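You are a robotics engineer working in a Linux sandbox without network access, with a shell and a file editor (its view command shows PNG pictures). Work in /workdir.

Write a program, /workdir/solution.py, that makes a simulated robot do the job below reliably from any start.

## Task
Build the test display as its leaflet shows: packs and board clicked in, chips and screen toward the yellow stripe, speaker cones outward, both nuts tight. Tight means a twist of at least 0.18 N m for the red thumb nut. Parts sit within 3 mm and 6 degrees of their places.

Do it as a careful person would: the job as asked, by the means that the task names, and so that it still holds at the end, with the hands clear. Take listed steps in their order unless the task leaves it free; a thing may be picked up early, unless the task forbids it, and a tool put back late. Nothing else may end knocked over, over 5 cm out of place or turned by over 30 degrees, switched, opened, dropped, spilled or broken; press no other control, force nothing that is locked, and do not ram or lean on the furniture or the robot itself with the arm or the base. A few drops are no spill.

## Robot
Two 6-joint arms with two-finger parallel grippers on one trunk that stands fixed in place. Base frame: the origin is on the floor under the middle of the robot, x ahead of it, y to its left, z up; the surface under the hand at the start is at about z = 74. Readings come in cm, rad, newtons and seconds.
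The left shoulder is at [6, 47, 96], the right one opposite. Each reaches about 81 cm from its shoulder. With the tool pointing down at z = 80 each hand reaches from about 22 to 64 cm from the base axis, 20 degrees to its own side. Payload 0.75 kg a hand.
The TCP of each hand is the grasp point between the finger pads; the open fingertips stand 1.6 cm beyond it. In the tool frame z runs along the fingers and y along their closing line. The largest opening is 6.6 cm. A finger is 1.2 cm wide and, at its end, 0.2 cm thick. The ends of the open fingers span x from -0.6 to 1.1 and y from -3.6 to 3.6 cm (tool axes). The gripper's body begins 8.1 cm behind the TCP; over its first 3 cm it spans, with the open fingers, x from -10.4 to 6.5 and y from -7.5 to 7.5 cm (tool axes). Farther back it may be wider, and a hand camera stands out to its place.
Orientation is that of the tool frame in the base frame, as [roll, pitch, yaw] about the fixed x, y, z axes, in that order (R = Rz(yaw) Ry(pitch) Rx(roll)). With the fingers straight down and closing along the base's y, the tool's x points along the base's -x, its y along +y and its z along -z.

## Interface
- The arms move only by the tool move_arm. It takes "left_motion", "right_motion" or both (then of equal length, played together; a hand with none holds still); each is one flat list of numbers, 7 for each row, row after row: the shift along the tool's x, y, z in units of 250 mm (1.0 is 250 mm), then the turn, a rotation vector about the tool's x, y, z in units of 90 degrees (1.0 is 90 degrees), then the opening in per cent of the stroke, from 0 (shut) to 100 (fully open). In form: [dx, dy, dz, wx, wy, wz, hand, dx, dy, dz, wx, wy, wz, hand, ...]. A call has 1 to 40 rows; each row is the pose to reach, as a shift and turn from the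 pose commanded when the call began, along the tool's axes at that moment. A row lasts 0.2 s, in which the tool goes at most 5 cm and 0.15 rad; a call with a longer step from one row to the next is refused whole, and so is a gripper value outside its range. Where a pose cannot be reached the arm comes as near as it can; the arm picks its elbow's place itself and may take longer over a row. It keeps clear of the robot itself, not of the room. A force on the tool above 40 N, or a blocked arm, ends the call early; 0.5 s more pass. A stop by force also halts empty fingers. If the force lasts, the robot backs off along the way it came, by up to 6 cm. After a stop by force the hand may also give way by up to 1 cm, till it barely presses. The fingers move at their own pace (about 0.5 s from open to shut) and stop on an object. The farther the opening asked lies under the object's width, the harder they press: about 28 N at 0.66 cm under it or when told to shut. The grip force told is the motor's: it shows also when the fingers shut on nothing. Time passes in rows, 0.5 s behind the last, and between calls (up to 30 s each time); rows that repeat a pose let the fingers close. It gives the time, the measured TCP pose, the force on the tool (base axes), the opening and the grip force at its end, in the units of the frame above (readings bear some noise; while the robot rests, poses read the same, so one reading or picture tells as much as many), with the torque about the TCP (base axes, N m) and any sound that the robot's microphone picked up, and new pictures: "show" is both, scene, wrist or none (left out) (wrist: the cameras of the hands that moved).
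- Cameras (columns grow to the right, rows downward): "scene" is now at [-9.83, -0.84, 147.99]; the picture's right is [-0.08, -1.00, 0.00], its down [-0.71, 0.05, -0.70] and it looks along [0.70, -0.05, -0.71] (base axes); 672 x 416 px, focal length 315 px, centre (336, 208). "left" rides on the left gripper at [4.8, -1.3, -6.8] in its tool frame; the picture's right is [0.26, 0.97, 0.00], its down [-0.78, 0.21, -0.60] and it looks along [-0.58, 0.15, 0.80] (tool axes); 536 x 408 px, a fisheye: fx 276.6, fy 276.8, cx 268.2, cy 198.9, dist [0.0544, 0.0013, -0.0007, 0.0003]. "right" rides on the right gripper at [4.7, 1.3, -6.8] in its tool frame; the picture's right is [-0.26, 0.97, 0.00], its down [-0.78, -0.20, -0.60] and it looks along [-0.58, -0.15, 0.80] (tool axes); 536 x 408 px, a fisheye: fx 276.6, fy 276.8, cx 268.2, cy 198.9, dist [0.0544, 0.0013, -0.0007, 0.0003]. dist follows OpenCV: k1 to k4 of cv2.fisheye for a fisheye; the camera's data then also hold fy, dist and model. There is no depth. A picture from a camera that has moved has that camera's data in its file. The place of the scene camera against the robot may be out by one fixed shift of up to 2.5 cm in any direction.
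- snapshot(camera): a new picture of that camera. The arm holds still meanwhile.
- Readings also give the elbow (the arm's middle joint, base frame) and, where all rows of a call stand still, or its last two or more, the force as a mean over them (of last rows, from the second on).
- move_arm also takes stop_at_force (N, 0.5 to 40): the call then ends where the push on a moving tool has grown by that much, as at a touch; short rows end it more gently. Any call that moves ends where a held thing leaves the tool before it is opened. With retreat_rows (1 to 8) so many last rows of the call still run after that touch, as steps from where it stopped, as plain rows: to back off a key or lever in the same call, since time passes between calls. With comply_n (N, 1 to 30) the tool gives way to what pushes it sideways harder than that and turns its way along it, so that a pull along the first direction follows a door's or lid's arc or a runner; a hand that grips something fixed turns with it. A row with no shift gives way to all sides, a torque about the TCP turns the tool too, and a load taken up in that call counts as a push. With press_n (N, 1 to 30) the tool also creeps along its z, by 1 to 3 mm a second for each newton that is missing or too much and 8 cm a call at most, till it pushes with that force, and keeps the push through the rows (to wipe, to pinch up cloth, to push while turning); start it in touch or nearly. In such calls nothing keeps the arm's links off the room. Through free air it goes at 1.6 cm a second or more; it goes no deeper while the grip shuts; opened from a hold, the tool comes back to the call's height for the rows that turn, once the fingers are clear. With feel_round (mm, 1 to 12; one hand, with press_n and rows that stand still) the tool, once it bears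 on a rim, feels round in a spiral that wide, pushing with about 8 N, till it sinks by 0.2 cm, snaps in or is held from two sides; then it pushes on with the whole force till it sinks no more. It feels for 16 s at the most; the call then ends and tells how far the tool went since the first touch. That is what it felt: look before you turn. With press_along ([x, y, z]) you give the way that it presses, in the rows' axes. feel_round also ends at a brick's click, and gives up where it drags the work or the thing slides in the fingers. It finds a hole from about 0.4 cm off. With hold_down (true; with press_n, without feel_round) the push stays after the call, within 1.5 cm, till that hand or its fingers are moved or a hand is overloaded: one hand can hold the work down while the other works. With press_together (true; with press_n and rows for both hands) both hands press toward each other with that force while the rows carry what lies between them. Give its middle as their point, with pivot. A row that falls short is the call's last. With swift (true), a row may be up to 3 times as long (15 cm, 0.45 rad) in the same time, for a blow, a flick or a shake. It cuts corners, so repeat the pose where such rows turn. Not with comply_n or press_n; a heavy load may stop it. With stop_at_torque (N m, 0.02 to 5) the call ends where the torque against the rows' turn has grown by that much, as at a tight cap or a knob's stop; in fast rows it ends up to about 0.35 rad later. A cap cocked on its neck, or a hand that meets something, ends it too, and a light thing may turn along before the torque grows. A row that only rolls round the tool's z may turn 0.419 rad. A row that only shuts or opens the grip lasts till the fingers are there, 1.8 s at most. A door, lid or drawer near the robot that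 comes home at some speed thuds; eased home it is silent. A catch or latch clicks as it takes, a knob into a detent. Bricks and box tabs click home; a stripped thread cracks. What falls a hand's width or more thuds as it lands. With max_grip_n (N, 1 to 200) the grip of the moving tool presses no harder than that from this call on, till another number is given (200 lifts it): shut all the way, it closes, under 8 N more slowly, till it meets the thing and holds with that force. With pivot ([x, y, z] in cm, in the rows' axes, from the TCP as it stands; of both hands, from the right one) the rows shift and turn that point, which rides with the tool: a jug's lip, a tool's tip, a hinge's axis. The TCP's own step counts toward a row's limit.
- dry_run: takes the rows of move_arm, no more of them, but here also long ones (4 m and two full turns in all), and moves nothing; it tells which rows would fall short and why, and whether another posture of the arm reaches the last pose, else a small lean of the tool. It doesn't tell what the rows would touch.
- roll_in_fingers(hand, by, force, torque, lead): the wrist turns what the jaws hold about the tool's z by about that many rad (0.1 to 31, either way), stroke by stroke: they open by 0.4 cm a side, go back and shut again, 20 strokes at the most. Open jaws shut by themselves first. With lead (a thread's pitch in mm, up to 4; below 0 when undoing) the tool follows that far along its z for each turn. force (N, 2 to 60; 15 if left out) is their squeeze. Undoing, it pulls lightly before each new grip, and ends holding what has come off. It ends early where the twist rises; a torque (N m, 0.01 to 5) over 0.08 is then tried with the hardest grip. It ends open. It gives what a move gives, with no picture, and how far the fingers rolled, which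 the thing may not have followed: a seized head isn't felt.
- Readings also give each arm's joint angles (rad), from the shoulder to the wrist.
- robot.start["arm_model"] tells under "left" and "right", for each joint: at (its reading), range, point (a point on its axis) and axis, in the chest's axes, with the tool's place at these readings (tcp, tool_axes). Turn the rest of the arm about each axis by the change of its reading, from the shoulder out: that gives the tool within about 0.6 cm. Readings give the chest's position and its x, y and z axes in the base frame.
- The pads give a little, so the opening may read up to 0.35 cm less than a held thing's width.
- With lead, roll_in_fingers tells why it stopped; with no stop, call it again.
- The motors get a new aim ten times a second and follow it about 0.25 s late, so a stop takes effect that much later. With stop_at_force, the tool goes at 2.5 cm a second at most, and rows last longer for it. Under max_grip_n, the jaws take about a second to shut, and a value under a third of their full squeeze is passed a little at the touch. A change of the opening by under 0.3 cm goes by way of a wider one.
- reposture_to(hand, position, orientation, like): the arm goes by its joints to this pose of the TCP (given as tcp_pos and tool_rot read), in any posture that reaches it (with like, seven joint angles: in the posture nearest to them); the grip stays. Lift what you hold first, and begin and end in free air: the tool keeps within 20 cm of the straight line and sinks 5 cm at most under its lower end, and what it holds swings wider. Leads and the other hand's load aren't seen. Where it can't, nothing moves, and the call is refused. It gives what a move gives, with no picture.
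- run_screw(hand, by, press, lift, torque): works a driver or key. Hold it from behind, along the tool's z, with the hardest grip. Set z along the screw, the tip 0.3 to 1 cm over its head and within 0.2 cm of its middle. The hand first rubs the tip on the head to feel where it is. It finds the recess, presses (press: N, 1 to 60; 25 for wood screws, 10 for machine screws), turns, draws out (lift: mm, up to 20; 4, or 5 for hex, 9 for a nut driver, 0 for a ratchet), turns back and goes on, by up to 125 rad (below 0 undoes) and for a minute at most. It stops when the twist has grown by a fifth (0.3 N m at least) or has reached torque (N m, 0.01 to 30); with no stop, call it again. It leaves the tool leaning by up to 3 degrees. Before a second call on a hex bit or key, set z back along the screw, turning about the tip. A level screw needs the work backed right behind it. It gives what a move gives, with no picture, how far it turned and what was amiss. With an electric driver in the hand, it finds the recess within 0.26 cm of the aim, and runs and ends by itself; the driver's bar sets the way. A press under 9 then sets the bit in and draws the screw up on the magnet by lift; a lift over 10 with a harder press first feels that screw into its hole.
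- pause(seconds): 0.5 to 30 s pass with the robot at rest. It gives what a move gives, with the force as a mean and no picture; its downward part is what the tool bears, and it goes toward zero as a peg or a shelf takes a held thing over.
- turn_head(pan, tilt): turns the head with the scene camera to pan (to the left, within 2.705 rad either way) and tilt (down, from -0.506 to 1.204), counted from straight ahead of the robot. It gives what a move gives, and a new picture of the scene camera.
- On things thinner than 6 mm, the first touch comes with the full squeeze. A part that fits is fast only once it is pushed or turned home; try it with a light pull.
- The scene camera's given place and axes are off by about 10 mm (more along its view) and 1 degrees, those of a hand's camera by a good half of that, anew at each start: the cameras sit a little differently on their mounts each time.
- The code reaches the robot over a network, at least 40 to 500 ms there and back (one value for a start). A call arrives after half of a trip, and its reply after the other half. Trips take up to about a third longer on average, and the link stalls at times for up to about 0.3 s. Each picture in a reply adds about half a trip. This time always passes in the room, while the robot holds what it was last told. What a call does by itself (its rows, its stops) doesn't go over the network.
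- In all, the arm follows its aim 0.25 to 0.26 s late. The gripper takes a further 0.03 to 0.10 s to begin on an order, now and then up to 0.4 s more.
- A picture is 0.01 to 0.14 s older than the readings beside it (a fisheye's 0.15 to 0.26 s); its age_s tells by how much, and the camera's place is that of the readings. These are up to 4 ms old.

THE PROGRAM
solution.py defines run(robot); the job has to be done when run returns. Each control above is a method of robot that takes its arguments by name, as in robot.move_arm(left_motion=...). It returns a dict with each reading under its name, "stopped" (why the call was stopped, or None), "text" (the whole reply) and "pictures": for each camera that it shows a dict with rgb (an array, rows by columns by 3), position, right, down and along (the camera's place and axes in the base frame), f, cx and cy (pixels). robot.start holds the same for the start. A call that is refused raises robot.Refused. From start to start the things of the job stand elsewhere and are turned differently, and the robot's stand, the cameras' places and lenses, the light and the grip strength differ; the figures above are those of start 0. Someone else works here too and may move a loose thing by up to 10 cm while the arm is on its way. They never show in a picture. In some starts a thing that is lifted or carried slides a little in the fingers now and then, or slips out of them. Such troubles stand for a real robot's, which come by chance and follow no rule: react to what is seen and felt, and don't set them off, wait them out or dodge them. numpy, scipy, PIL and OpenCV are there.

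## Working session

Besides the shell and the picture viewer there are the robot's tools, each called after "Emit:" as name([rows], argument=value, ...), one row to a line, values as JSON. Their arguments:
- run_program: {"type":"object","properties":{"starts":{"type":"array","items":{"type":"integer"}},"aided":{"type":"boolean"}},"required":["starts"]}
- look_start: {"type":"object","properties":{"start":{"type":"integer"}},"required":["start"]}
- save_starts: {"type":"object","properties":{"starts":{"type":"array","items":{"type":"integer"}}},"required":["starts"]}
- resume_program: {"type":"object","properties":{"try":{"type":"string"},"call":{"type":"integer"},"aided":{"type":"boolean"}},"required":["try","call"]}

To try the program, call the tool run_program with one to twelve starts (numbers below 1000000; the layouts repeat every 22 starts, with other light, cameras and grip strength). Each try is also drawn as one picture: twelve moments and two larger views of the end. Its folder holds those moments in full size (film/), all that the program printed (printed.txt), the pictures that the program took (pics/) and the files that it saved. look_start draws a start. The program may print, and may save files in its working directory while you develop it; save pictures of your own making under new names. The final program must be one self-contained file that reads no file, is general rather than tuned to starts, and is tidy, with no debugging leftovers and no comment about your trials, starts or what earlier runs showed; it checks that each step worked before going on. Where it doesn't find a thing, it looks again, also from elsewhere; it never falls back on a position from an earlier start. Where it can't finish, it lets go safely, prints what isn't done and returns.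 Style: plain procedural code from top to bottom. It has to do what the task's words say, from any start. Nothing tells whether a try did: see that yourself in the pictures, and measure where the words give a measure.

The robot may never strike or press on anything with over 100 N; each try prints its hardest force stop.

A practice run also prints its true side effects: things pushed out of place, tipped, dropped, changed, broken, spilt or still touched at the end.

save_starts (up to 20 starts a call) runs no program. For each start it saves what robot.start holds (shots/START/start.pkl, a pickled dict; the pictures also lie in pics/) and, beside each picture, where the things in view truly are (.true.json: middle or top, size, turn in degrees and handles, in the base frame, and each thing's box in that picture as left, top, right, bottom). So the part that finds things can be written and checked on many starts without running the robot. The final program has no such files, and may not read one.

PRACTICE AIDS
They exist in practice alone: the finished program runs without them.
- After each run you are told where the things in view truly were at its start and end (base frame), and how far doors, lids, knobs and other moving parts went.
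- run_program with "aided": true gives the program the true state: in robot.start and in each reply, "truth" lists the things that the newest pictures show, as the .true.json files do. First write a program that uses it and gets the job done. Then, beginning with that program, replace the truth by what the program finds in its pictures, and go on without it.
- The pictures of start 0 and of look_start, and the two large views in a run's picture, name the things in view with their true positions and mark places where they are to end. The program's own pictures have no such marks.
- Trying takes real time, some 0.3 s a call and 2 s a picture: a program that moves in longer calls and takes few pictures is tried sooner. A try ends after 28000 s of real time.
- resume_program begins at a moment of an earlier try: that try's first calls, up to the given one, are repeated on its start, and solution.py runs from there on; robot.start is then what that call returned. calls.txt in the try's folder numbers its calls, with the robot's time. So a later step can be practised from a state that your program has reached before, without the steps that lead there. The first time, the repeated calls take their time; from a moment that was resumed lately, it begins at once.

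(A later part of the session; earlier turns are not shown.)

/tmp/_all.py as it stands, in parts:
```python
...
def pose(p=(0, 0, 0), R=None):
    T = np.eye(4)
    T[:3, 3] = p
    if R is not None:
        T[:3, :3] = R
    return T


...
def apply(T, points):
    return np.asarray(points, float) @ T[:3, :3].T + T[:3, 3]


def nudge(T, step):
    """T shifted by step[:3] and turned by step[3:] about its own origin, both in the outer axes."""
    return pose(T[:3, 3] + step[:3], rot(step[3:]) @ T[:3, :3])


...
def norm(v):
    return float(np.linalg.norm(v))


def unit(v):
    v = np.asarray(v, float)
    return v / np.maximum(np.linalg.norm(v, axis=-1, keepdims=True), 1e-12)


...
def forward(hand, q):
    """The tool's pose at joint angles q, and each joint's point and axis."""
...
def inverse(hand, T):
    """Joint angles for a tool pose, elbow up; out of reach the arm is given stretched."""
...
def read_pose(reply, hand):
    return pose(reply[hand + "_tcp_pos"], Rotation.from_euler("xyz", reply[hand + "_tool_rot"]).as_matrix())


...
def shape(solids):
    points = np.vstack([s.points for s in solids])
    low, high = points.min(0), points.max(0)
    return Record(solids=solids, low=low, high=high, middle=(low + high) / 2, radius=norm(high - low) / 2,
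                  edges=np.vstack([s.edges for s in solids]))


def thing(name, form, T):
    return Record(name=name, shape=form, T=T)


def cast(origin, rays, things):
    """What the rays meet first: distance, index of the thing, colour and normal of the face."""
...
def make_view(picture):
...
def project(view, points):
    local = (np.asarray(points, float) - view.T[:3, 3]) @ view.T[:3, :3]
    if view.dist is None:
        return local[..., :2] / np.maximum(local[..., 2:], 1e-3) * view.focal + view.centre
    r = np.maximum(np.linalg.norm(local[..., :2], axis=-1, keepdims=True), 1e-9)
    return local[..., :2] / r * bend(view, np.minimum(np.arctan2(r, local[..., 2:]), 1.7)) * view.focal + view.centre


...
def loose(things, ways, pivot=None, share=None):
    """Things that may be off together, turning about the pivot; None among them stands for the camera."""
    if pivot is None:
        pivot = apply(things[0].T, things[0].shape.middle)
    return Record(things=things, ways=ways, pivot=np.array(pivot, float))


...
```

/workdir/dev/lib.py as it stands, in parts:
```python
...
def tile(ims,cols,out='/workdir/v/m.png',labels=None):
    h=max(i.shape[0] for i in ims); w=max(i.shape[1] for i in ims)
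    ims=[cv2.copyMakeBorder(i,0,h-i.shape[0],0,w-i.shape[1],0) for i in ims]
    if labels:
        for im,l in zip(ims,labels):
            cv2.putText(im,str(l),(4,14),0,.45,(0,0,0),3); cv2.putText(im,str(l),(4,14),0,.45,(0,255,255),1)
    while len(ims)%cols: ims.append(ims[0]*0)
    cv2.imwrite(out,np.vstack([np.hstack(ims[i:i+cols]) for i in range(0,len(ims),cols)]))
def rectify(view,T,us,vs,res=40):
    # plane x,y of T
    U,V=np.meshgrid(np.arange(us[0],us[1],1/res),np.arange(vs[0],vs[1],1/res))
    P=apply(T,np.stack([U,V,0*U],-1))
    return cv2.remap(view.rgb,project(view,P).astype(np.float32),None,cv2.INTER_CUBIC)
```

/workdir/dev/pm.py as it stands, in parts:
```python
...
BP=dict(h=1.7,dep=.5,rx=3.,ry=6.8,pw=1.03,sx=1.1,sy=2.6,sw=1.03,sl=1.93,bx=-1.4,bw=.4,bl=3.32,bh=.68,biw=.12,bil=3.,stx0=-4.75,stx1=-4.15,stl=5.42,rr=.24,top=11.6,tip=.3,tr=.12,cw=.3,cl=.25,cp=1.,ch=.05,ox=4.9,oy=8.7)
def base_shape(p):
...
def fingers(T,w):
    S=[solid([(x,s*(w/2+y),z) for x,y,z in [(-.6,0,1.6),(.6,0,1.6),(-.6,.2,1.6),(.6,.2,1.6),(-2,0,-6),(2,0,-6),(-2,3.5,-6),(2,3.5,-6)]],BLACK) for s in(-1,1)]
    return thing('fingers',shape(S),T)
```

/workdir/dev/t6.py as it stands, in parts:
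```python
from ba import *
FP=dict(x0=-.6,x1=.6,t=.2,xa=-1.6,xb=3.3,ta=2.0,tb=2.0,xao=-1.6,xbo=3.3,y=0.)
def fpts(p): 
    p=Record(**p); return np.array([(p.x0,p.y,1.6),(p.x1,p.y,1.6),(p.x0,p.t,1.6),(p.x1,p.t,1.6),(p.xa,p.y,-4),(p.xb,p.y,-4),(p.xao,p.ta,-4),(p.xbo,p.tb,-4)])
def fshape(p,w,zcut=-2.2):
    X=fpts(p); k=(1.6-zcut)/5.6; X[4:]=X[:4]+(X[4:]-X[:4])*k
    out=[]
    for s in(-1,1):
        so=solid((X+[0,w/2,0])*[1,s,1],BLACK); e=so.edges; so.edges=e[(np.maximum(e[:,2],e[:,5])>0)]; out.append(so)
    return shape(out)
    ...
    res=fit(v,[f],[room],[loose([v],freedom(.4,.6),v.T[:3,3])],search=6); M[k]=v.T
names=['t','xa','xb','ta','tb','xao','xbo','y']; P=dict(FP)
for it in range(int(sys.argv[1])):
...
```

View /workdir/v/m.png

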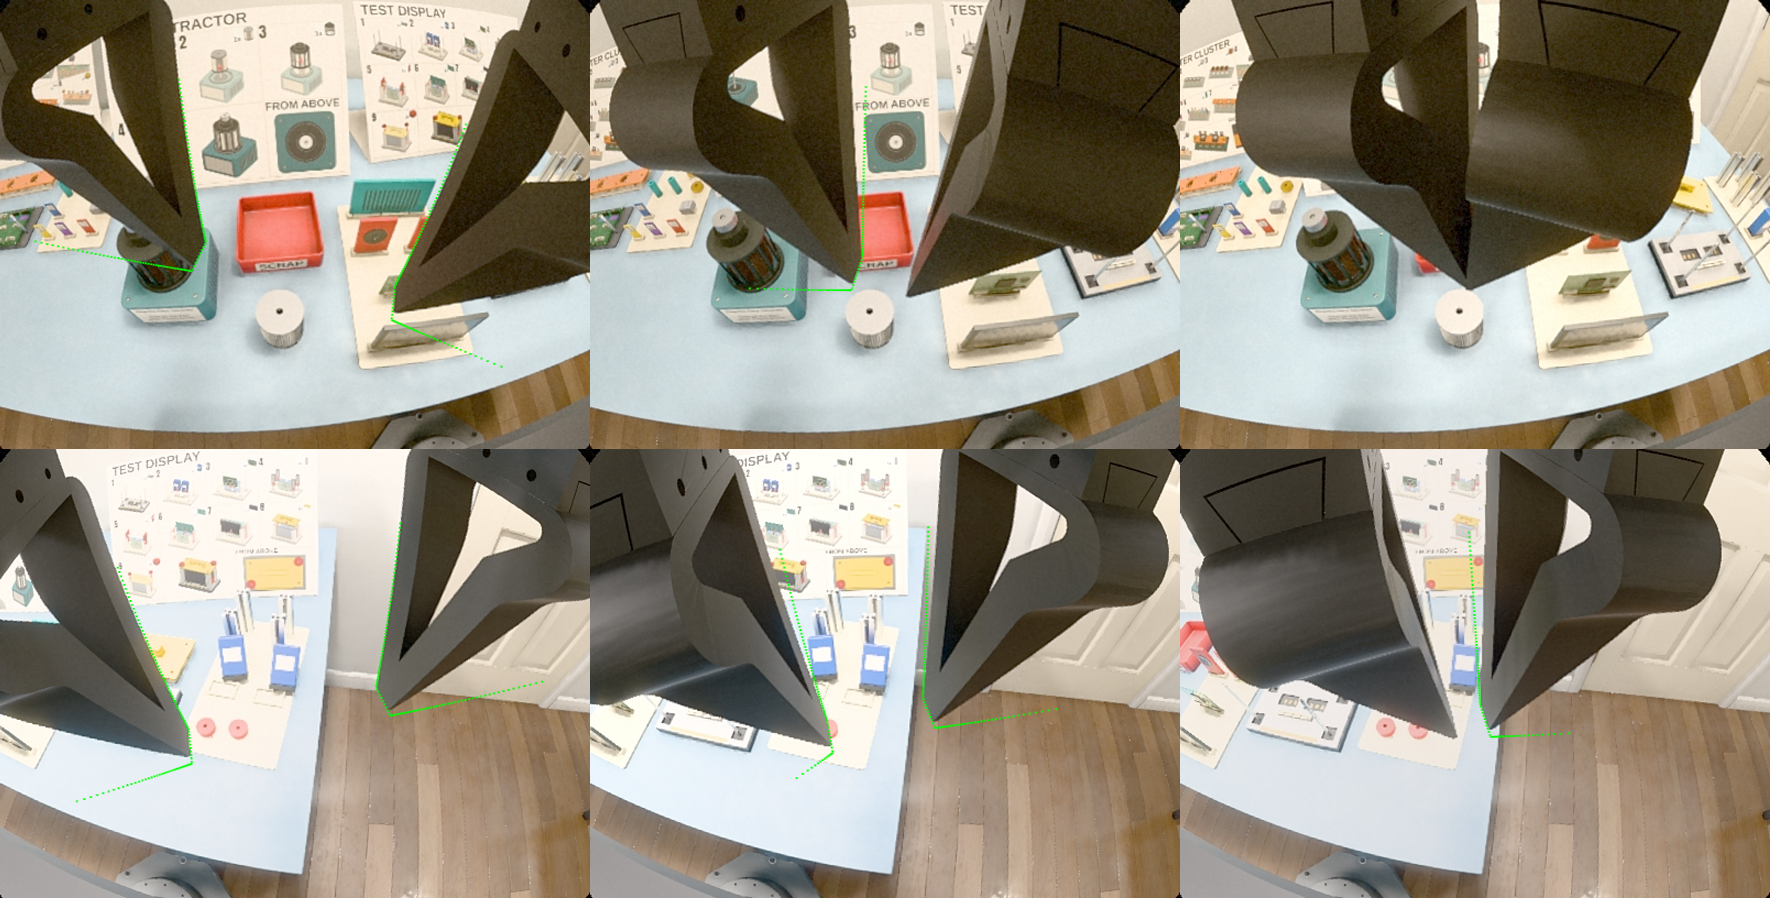

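```bash
cd /workdir/dev; sed -i 's/xa=-1.6,xb=3.3,ta=2.0,tb=2.0,xao=-1.6,xbo=3.3/xa=-1.6,xb=1.8,ta=1.8,tb=1.8,xao=-1.6,xbo=1.8/; s/t=.2,xa/t=.1,xa/; s/def fshape(p,w,zcut=-2.2)/def fshape(p,w,zcut=-2.)/' t6.py
python3 - <<'EOF'
s=open('t6.py').read()
s=s.replace("names=['t','xa','xb','ta','tb','xao','xbo','y']","names=['t','xa','xb','y','tb']")
s=s.replace("(p.xao,p.ta,-4),(p.xbo,p.tb,-4)","(p.xa,p.tb,-4),(p.xb,p.tb,-4)")
open('t6.py','w').write(s)
EOF
python3 t6.py 9 16 | tail -n +4 | grep -v none
```

```text
0.682 {'t': 0.07, 'xa': -1.377, 'xb': 1.832, 'y': 0.074, 'tb': 2.206}
0.759 {'t': 0.049, 'xa': -1.553, 'xb': 1.788, 'y': 0.147, 'tb': 2.463}
0.771 {'t': 0.048, 'xa': -1.672, 'xb': 1.797, 'y': 0.196, 'tb': 2.505}
0.779 {'t': 0.05, 'xa': -1.762, 'xb': 1.815, 'y': 0.233, 'tb': 2.499}
0.791 {'t': 0.056, 'xa': -1.775, 'xb': 1.834, 'y': 0.246, 'tb': 2.476}
0.793 {'t': 0.057, 'xa': -1.79, 'xb': 1.84, 'y': 0.253, 'tb': 2.468}
0.793 {'t': 0.057, 'xa': -1.802, 'xb': 1.843, 'y': 0.258, 'tb': 2.465}
0.792 {'t': 0.057, 'xa': -1.809, 'xb': 1.844, 'y': 0.261, 'tb': 2.464}
0.791 {'t': 0.056, 'xa': -1.811, 'xb': 1.844, 'y': 0.262, 'tb': 2.464}
('005_start1', 'left') [-2.07  0.97 -4.23] [0.07 0.01 0.58]
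('005_start1', 'right') [-0.9 -0.  -6. ] [-0.12 -0.19 -0.  ]
('005_start2', 'left') [  1.7    0.98 -11.13] [ 0.32  0.04 -0.1 ]
('005_start2', 'right') [-1.06  0.51 -4.52] [-0.2  -0.14  0.15]
('005_start11', 'left') [-5.46  8.48  4.71] [-0.4  -0.24 -0.03]
('005_start11', 'right') [-0.47 -0.72 -0.53] [-0.49 -0.19 -0.03]
('006_start3', 'left') [-1.02 -0.02 -0.56] [ 0.15 -0.03 -0.12]
('006_start3', 'right') [ 6.5   4.8  -2.63] [-0.62  0.42 -0.28]
('006_start12', 'left') [-1.69  6.32 -0.45] [-0.07 -0.26  0.03]
('006_start12', 'right') [ 3.73 -0.38 -7.92] [-0.26 -0.12 -0.09]
('006_start14', 'left') [-6.85 -0.98  4.47] [0.71 0.03 0.16]
('006_start14', 'right') [-0.82 -0.54  2.13] [-0.23  0.01 -0.61]
('006_start17', 'left') [-5.23  6.52  8.75] [-0.25 -0.33  0.22]
('006_start17', 'right') [-0.5  -2.81 -4.01] [ 0.16  0.04 -0.09]
('006_start18', 'left') [-4.75  4.58  0.04] [-0.29 -0.7  -0.18]
('006_start18', 'right') [-0.17 -3.3  -1.91] [ 0.08 -0.15  0.21]
```

View /workdir/v/m.png

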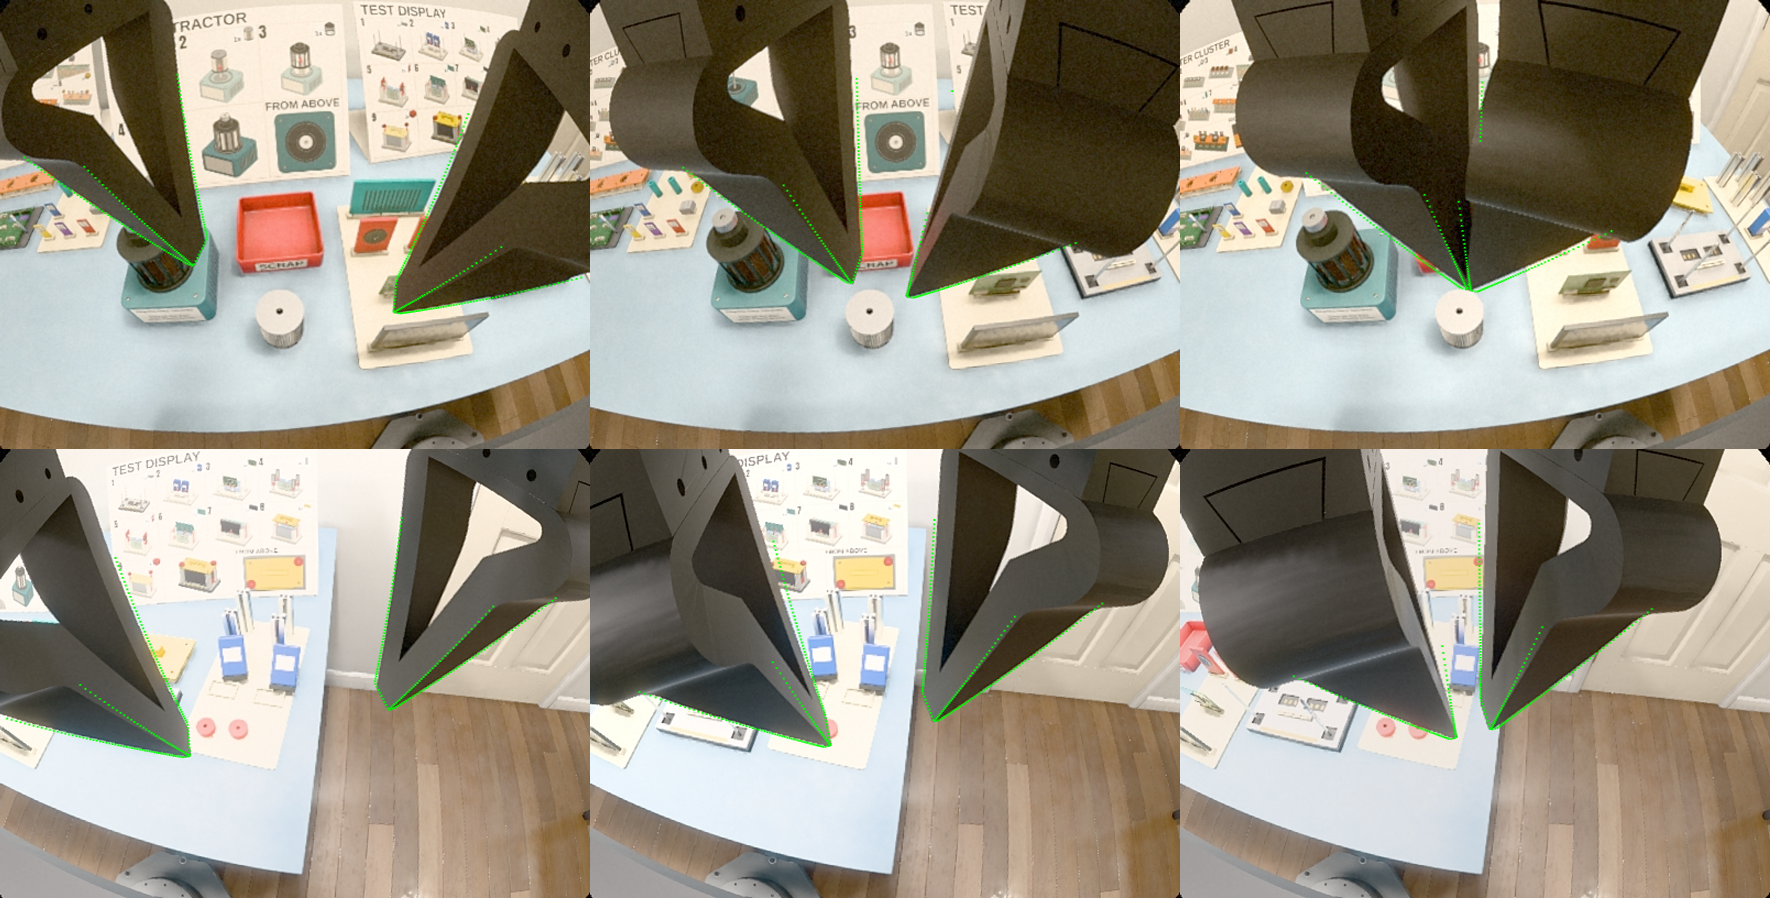

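```bash
cd /workdir; cat > src/e_calib.py <<'EOF'

# ----------------------------------------------------------------------------------------------
# Calibration. Each arm has 15 unknowns, learnt from its pictures of the base and of its own
# fingers: six joint offsets, a shift of the shoulder, and the shift and turn of the camera's mount
# ----------------------------------------------------------------------------------------------
DOUBT = np.r_[np.array([2.0, 0.8, 0.8, 2.0, 2.0, 2.2]) * DEG, 1.5, 1.5, 0.5, [0.45] * 3, [0.45 * DEG] * 3]
VIEW_NOISE = np.r_[[0.06] * 3, [0.15 * DEG] * 3]


def make_arm(hand, reply):
    T = read_pose(reply, hand)
    return Record(name=hand, errors=np.zeros(15), doubt=np.diag(DOUBT ** 2), command=T, q=inverse(hand, T),
                  mount=inv(T) @ make_view(reply["pictures"][hand]).T, width=reply[hand + "_gripper_width"],
                  opening=100.0, held=None, grip=None)


def tool_at(arm, q, errors=None):
    errors = arm.errors if errors is None else errors
    return pose(errors[6:9]) @ forward(arm.name, q + errors[:6])[0]


def tool_of(arm):
    return tool_at(arm, arm.q)


def joints_for(arm, T):
    return inverse(arm.name, pose(-arm.errors[6:9]) @ T) - arm.errors[:6]


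def mount_of(arm, errors=None):
    return nudge(arm.mount, (arm.errors if errors is None else errors)[9:])


def learn(arm, response, ways, result):
    """Kalman update from a fit whose first values moved the camera by ways."""
    count = ways.shape[1]
    gain = arm.doubt @ response.T @ np.linalg.pinv(ways).T
    arm.errors = arm.errors + gain @ result.values[:count]
    arm.doubt = arm.doubt - gain @ (np.eye(count) - result.spread[:count, :count]) @ gain.T


def camera_doubt(arm):
    """How the camera's pose answers to the unknowns, and the ways in which it may be off."""
    def camera(errors):
        return tool_at(arm, arm.q, errors) @ mount_of(arm, errors)

    here = camera(arm.errors)
    response = np.array([gap(here, camera(arm.errors + e * 1e-4)) * 1e4 for e in np.eye(15)]).T
    return response, np.linalg.cholesky(response @ arm.doubt @ response.T + np.diag(VIEW_NOISE ** 2))

EOF
cat > dev/data.py <<'EOF'
from ba import *
NAMES={'screen panel':'screen','back wall':'wall','display lid':'lid','slotted post':'post','speaker plate':'speaker','driver board':'board','battery pack':'pack','red thumb nut':'nut','display base':'base','post board':'tray','panel rack':'rack','lid rest':'rest'}
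def truth_things(tr):
    out=[]
    for x in tr:
        if x['name'] in NAMES:
            n=NAMES[x['name']]; c=x['centre']
            out.append((n,pose([c[0],c[1],c[2]-x['size'][2]/2 if n not in('tray','rack','base','rest') else 74],rot(EZ*(x['yaw']+90)*DEG)),x['tilt']))
    return out
if __name__=='__main__':
    B=base_shape(BP); D={}
    for run in ['005_start1','005_start2','005_start11','006_start3','006_start12','006_start14','006_start17','006_start18']:
        L=pickle.load(open(f'/workdir/runs/{run}/log.pkl','rb')); TT=truth_things(L[0][2]['truth'])
        for n,kw,r,m in L[1:]:
            for t in truth_things(r.get('truth',[])):
                if t[0] in('tray','rack','rest') and not any(u[0]==t[0] for u in TT): TT.append(t)
        base=thing('base',B,[T for n,T,_ in TT if n=='base'][0]); views=[]; arms={}
        for h in HANDS:
            arm=arms[h]=make_arm(h,L[0][2]); pics=[(i,r,m['tag']) for i,(n,kw,r,m) in enumerate(L) if m and h in r.get('pictures',{})]; sc=[]
            for i,r,tag in sorted(pics,key=lambda p:p[2]!='base'):
                if tag in('open','gripper'): continue
                arm.q=inverse(h,read_pose(r,h)); v=make_view(r['pictures'][h]); v.T=tool_of(arm)@mount_of(arm); f=fingers(tool_of(arm),6.6)
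                H,W=camera_doubt(arm); T0=v.T
                res=fit(v,[base],[f,table],[loose([v,f],W,v.T[:3,3])],search=6)
                if res.score>.55 and res.count>150: learn(arm,H,W,res); sc.append('%s%.1f'%('' if tag=='base' else '*',norm(gap(T0,v.T)[:3])*10))
            print(run,h,' '.join(sc))
            for i,r,tag in pics:
                arm.q=inverse(h,read_pose(r,h)); p=r['pictures'][h]
                views.append(dict(i=i,h=h,tag=tag,pic=p,T=tool_of(arm)@mount_of(arm),tool=tool_of(arm),w=r[h+'_gripper_width'],q=arm.q,other=inverse('right',read_pose(r,'right'))))
        pickle.dump((TT,views,{h:vars(a) for h,a in arms.items()}),open(f'/workdir/dev/cal_{run}.pkl','wb'))
def load(run):
    TT,views,arms=pickle.load(open(f'/workdir/dev/cal_{run}.pkl','rb')); return TT,views,{h:Record(**a) for h,a in arms.items()}
def getview(d):
    v=make_view(d['pic']); v.T=d['T'].copy(); return v
RUNS=['005_start1','005_start2','005_start11','006_start3','006_start12','006_start14','006_start17','006_start18']
EOF
cd dev; python3 data.py | cut -c1-150; cat > t7.py <<'EOF'
from data import *
FRONT=lambda x: pose([x,0,0],np.array([[0,0,1],[-1,0,0],[0,-1,0.]]))
BACK=lambda x: pose([x,0,0],np.array([[0,0,-1],[1,0,0],[0,-1,0.]]))
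def grid(im,us,vs,res):
    im=(255*(im.clip(0,255)/255)**.8).astype(np.uint8)[...,::-1].copy()
    for u in range(int(np.ceil(us[0])),int(us[1])+1): x=int((u-us[0])*res); cv2.line(im,(x,0),(x,8 if u else 16),(0,0,255),1)
    for u in range(int(np.ceil(vs[0])),int(vs[1])+1): x=int((u-vs[0])*res); cv2.line(im,(0,x),(8 if u else 16,x),(0,0,255),1)
    return im
def faces(name,P,us,vs,res=40,cosmin=.35,dmax=26,n=1):
    c=[]
    for run in RUNS:
        TT,views,arms=load(run)
        for nm,T,tilt in TT:
            if nm!=name or tilt>3: continue
            F=T@P; mid=apply(F,[np.mean(us),np.mean(vs),0])
            for d in views:
                e=d['T'][:3,3]-mid; co=-unit(e)@F[:3,2]
                if co<cosmin or norm(e)>dmax or d['w']<6: continue
                v=Record(T=d['T'],dist=d['pic']['dist'],focal=np.array([276.6,276.8]),centre=np.array([267.7,198.4]))
                C=apply(F,[[u,w,0] for u in us+(np.mean(us),) for w in vs+(np.mean(vs),)])
                px=project(v,C)
                if px.min()<0 or px[:,0].max()>536 or px[:,1].max()>408: continue
                occ=(cast(v.T[:3,3],unit(C-v.T[:3,3]),[fingers(d['tool'],6.6)])[1]>=0).mean()
                c.append((co/norm(e)*(1-occ)**3,d,F))
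    c.sort(key=lambda x:-x[0])
    return [grid(rectify(getview(d),F,us,vs,res),us,vs,res) for _,d,F in c[:n]]
TOP=lambda z: pose([0,0,z],np.array([[0,-1,0],[-1,0,0],[0,0,-1.]]))
if __name__=='__main__':
  r1=faces('screen',FRONT(-.25),(-7,7),(-8.5,.5))+faces('screen',BACK(.25),(-7,7),(-8.5,.5))+faces('wall',FRONT(-.25),(-7,7),(-8.5,.5))+faces('speaker',FRONT(-.6),(-3,3),(-8.5,.5))
  r2=faces('board',FRONT(-.0),(-5,5),(-8.5,.5))+faces('board',BACK(.2),(-5,5),(-8.5,.5))+faces('speaker',BACK(0),(-3,3),(-8.5,.5))+faces('pack',FRONT(-1),(-2.5,2.5),(-8.5,.5))+faces('lid',TOP(.4),(-8.5,8.5),(-4.5,4.5))
  r3=faces('post',TOP(8.5),(-1.5,1.5),(-1.5,1.5),120,.8,n=3)+faces('nut',TOP(1.5),(-1.5,1.5),(-1.5,1.5),120,.8)+faces('lid',FRONT(-.5),(-5,5),(-4,2),60,.3)[:1]
  rows=[np.hstack([i[:360] for i in r]) for r in(r1,r2,r3)]; tile(rows,1)
EOF
python3 t7.py
```

```text
005_start1 left 4.4 2.5 1.8 1.4 0.2 0.4 0.6 0.4 0.2 0.9 0.4 0.3 0.6 0.4 0.5 0.3
005_start1 right 7.3 2.6 0.9 0.6 0.8 0.8 0.2 0.4 0.4 1.3 0.4 0.3 0.7 0.5 0.5 0.5
005_start2 left 8.5 3.6 3.2 3.0 0.2 0.3 1.0 0.8 0.4 0.6 0.3 0.1 0.9 0.6 0.6 0.7
005_start2 right 5.5 2.2 1.0 0.3 0.5 1.4 0.6 0.8 0.7 0.8 0.2 0.3 0.6 0.3 0.4 0.3
005_start11 left 10.8 13.8 0.6 0.9 1.2 0.9 0.1 0.5 0.9 0.8 0.2 0.6 0.5 0.3 0.3 0.3
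005_start11 right 3.3 1.1 2.6 1.3 0.9 1.0 0.7 1.1 1.2 0.3 0.5 0.3 0.7 0.3 0.9 0.3
006_start3 left 10.6 0.7 0.9 0.5 0.9 1.0 0.4 *0.8 *0.4 *0.7 *1.0 *0.4 *0.5 *0.7 *0.4 *0.6 *0.3 *0.9 *1.0 *0.5 *0.5Traceback (most recent call last):
  File "/workdir/dev/data.py", line 28, in <module>
    arm.q=inverse(h,read_pose(r,h)); p=r['pictures'][h]
                    ~~~~~~~~~^^^^^
  File "/tmp/_all.py", line 135, in read_pose
    return pose(reply[hand + "_tcp_pos"], Rotation.from_euler("xyz", reply[hand + "_tool_rot"]).as_matrix())
                ~~~~~^^^^^^^^^^^^^^^^^^^
KeyError: 'left_tcp_pos'
Traceback (most recent call last):
  File "/workdir/dev/t7.py", line 29, in <module>
    r1=faces('screen',FRONT(-.25),(-7,7),(-8.5,.5))+faces('screen',BACK(.25),(-7,7),(-8.5,.5))+faces('wall',FRONT(-.25),(-7,7),(-8.5,.5))+faces('speaker',FRONT(-.6),(-3,3),(-8.5,.5))
       ~~~~~^^^^^^^^^^^^^^^^^^^^^^^^^^^^^^^^^^^^^^^
  File "/workdir/dev/t7.py", line 12, in faces
    TT,views,arms=load(run)
                  ~~~~^^^^^
  File "/workdir/dev/data.py", line 32, in load
    TT,views,arms=pickle.load(open(f'/workdir/dev/cal_{run}.pkl','rb')); return TT,views,{h:Record(**a) for h,a in arms.items()}
                              ~~~~^^^^^^^^^^^^^^^^^^^^^^^^^^^^^^^^^^^^
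FileNotFoundError: [Errno 2] No such file or directory: '/workdir/dev/cal_006_start3.pkl'
```

View /workdir/v/m.png

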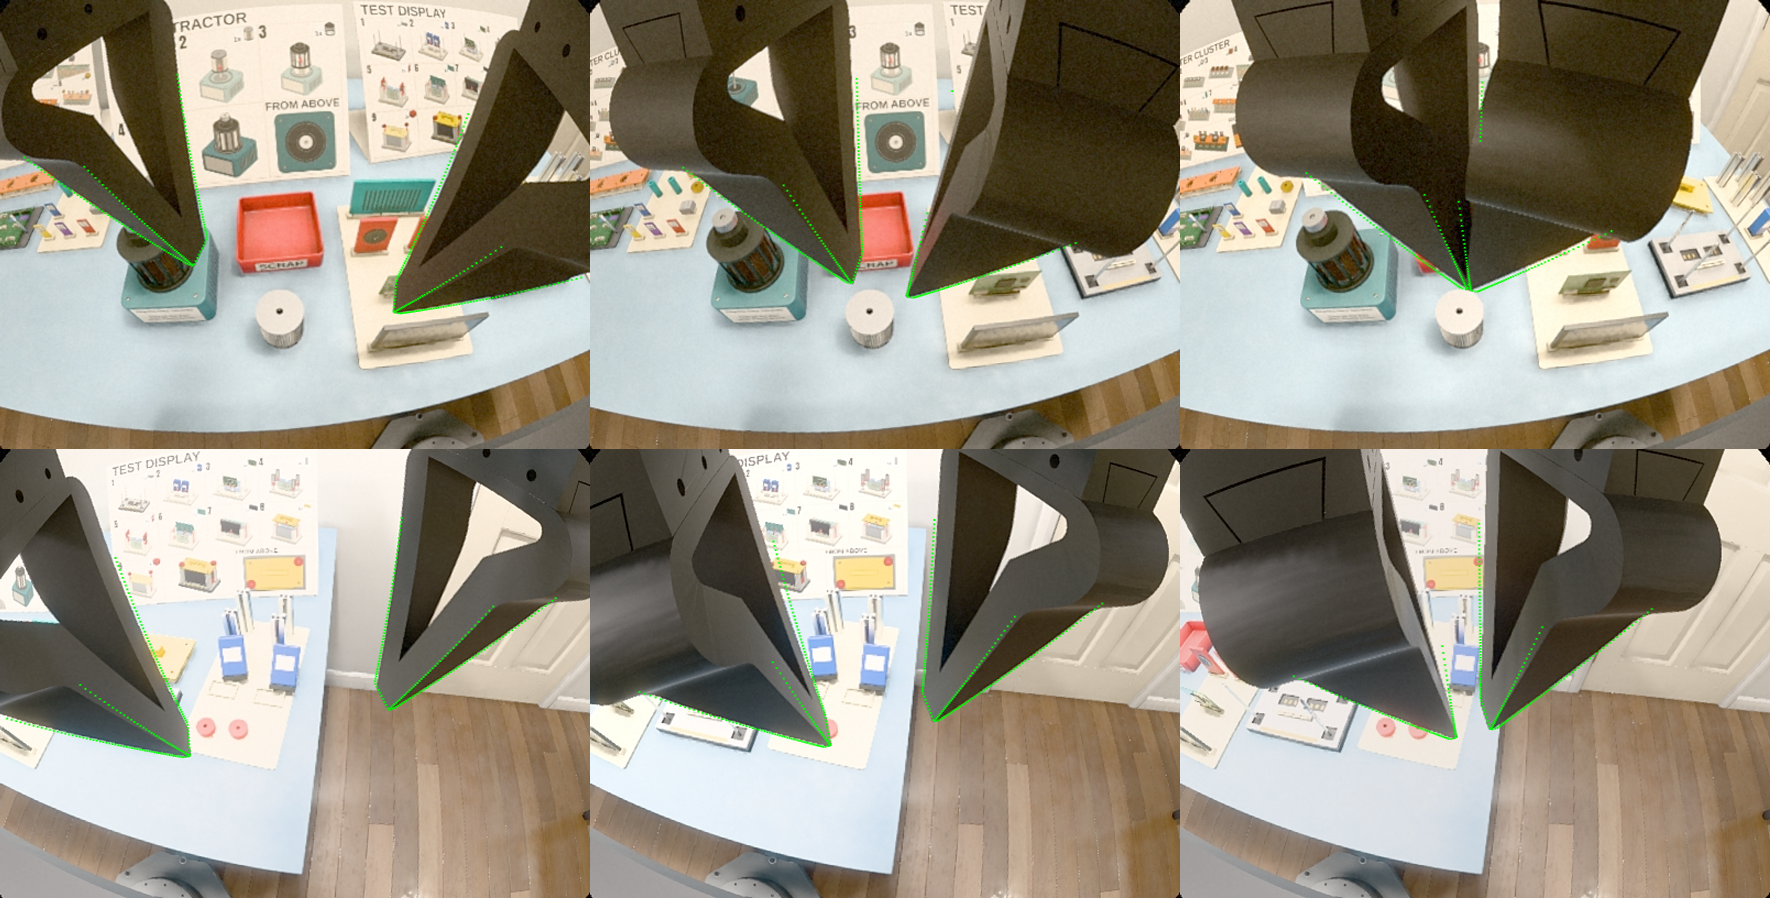

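```bash
cd /workdir && ls -la . src dev runs && wc -l src/* dev/*.py
```

```text
.:
total 48
drwxr-xr-x  9 agent agent 4096 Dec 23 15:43 .
drwxr-xr-x 22 root  root  4096 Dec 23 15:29 ..
drwxr-xr-x  3 agent agent 4096 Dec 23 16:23 dev
-rw-r--r--  1 agent agent  702 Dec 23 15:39 mont.py
drwxr-xr-x  2 agent agent 4096 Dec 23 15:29 pics
drwxr-xr-x 12 agent agent 4096 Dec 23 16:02 runs
drwxr-xr-x 26 agent agent 4096 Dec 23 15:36 shots
-rw-r--r--  1 agent agent 2491 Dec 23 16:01 solution.py
drwxr-xr-x  3 agent agent 4096 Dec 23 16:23 src
drwxr-xr-x  3 agent agent 4096 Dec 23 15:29 start0
drwxr-xr-x  2 agent agent 4096 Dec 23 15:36 v

dev:
total 84812
drwxr-xr-x 3 agent agent     4096 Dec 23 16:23 .
drwxr-xr-x 9 agent agent     4096 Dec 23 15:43 ..
drwxr-xr-x 2 agent agent     4096 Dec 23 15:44 __pycache__
-rw-r--r-- 1 agent agent     2541 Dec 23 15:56 ba.py
-rw-r--r-- 1 agent agent    17286 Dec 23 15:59 baseposes.pkl
-rw-r--r-- 1 agent agent 28917943 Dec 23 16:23 cal_005_start1.pkl
-rw-r--r-- 1 agent agent 28917943 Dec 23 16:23 cal_005_start11.pkl
-rw-r--r-- 1 agent agent 28917943 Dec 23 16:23 cal_005_start2.pkl
-rw-r--r-- 1 agent agent     2582 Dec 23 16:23 data.py
-rw-r--r-- 1 agent agent     2076 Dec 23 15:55 lib.py
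-rw-r--r-- 1 agent agent     1621 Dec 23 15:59 pm.py
-rw-r--r-- 1 agent agent     1188 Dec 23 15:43 rec.py
-rw-r--r-- 1 agent agent      991 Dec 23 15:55 t1.py
-rw-r--r-- 1 agent agent      717 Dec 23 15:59 t2.py
-rw-r--r-- 1 agent agent      894 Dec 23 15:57 t3.py
-rw-r--r-- 1 agent agent     1541 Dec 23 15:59 t4.py
-rw-r--r-- 1 agent agent      695 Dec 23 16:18 t5.py
-rw-r--r-- 1 agent agent     3845 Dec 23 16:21 t6.py
-rw-r--r-- 1 agent agent     2228 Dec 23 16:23 t7.py

runs:
total 48
drwxr-xr-x 12 agent agent 4096 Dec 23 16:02 .
drwxr-xr-x  9 agent agent 4096 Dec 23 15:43 ..
drwxr-xr-x  4 agent agent 4096 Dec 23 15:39 003_start0
drwxr-xr-x  4 agent agent 4096 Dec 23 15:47 004_start0
drwxr-xr-x  4 agent agent 4096 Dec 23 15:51 005_start1
drwxr-xr-x  4 agent agent 4096 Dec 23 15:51 005_start11
drwxr-xr-x  4 agent agent 4096 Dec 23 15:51 005_start2
drwxr-xr-x  4 agent agent 4096 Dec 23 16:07 006_start12
drwxr-xr-x  4 agent agent 4096 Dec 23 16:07 006_start14
drwxr-xr-x  4 agent agent 4096 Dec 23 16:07 006_start17
drwxr-xr-x  4 agent agent 4096 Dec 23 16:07 006_start18
drwxr-xr-x  4 agent agent 4096 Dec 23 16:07 006_start3

src:
total 48
drwxr-xr-x 3 agent agent  4096 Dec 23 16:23 .
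drwxr-xr-x 9 agent agent  4096 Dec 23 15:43 ..
drwxr-xr-x 2 agent agent  4096 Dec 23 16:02 __pycache__
-rw-r--r-- 1 agent agent  4503 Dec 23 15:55 a_geom.py
-rw-r--r-- 1 agent agent  4259 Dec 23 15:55 b_solid.py
-rw-r--r-- 1 agent agent 14144 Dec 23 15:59 d_vision.py
-rw-r--r-- 1 agent agent  2093 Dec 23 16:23 e_calib.py
      0 src/__pycache__
    136 src/a_geom.py
     91 src/b_solid.py
    254 src/d_vision.py
     50 src/e_calib.py
     38 dev/ba.py
     35 dev/data.py
     34 dev/lib.py
     19 dev/pm.py
     25 dev/rec.py
     16 dev/t1.py
     12 dev/t2.py
     15 dev/t3.py
     28 dev/t4.py
     12 dev/t5.py
     56 dev/t6.py
     32 dev/t7.py
    853 totalwc: src/__pycache__: Is a directory
```

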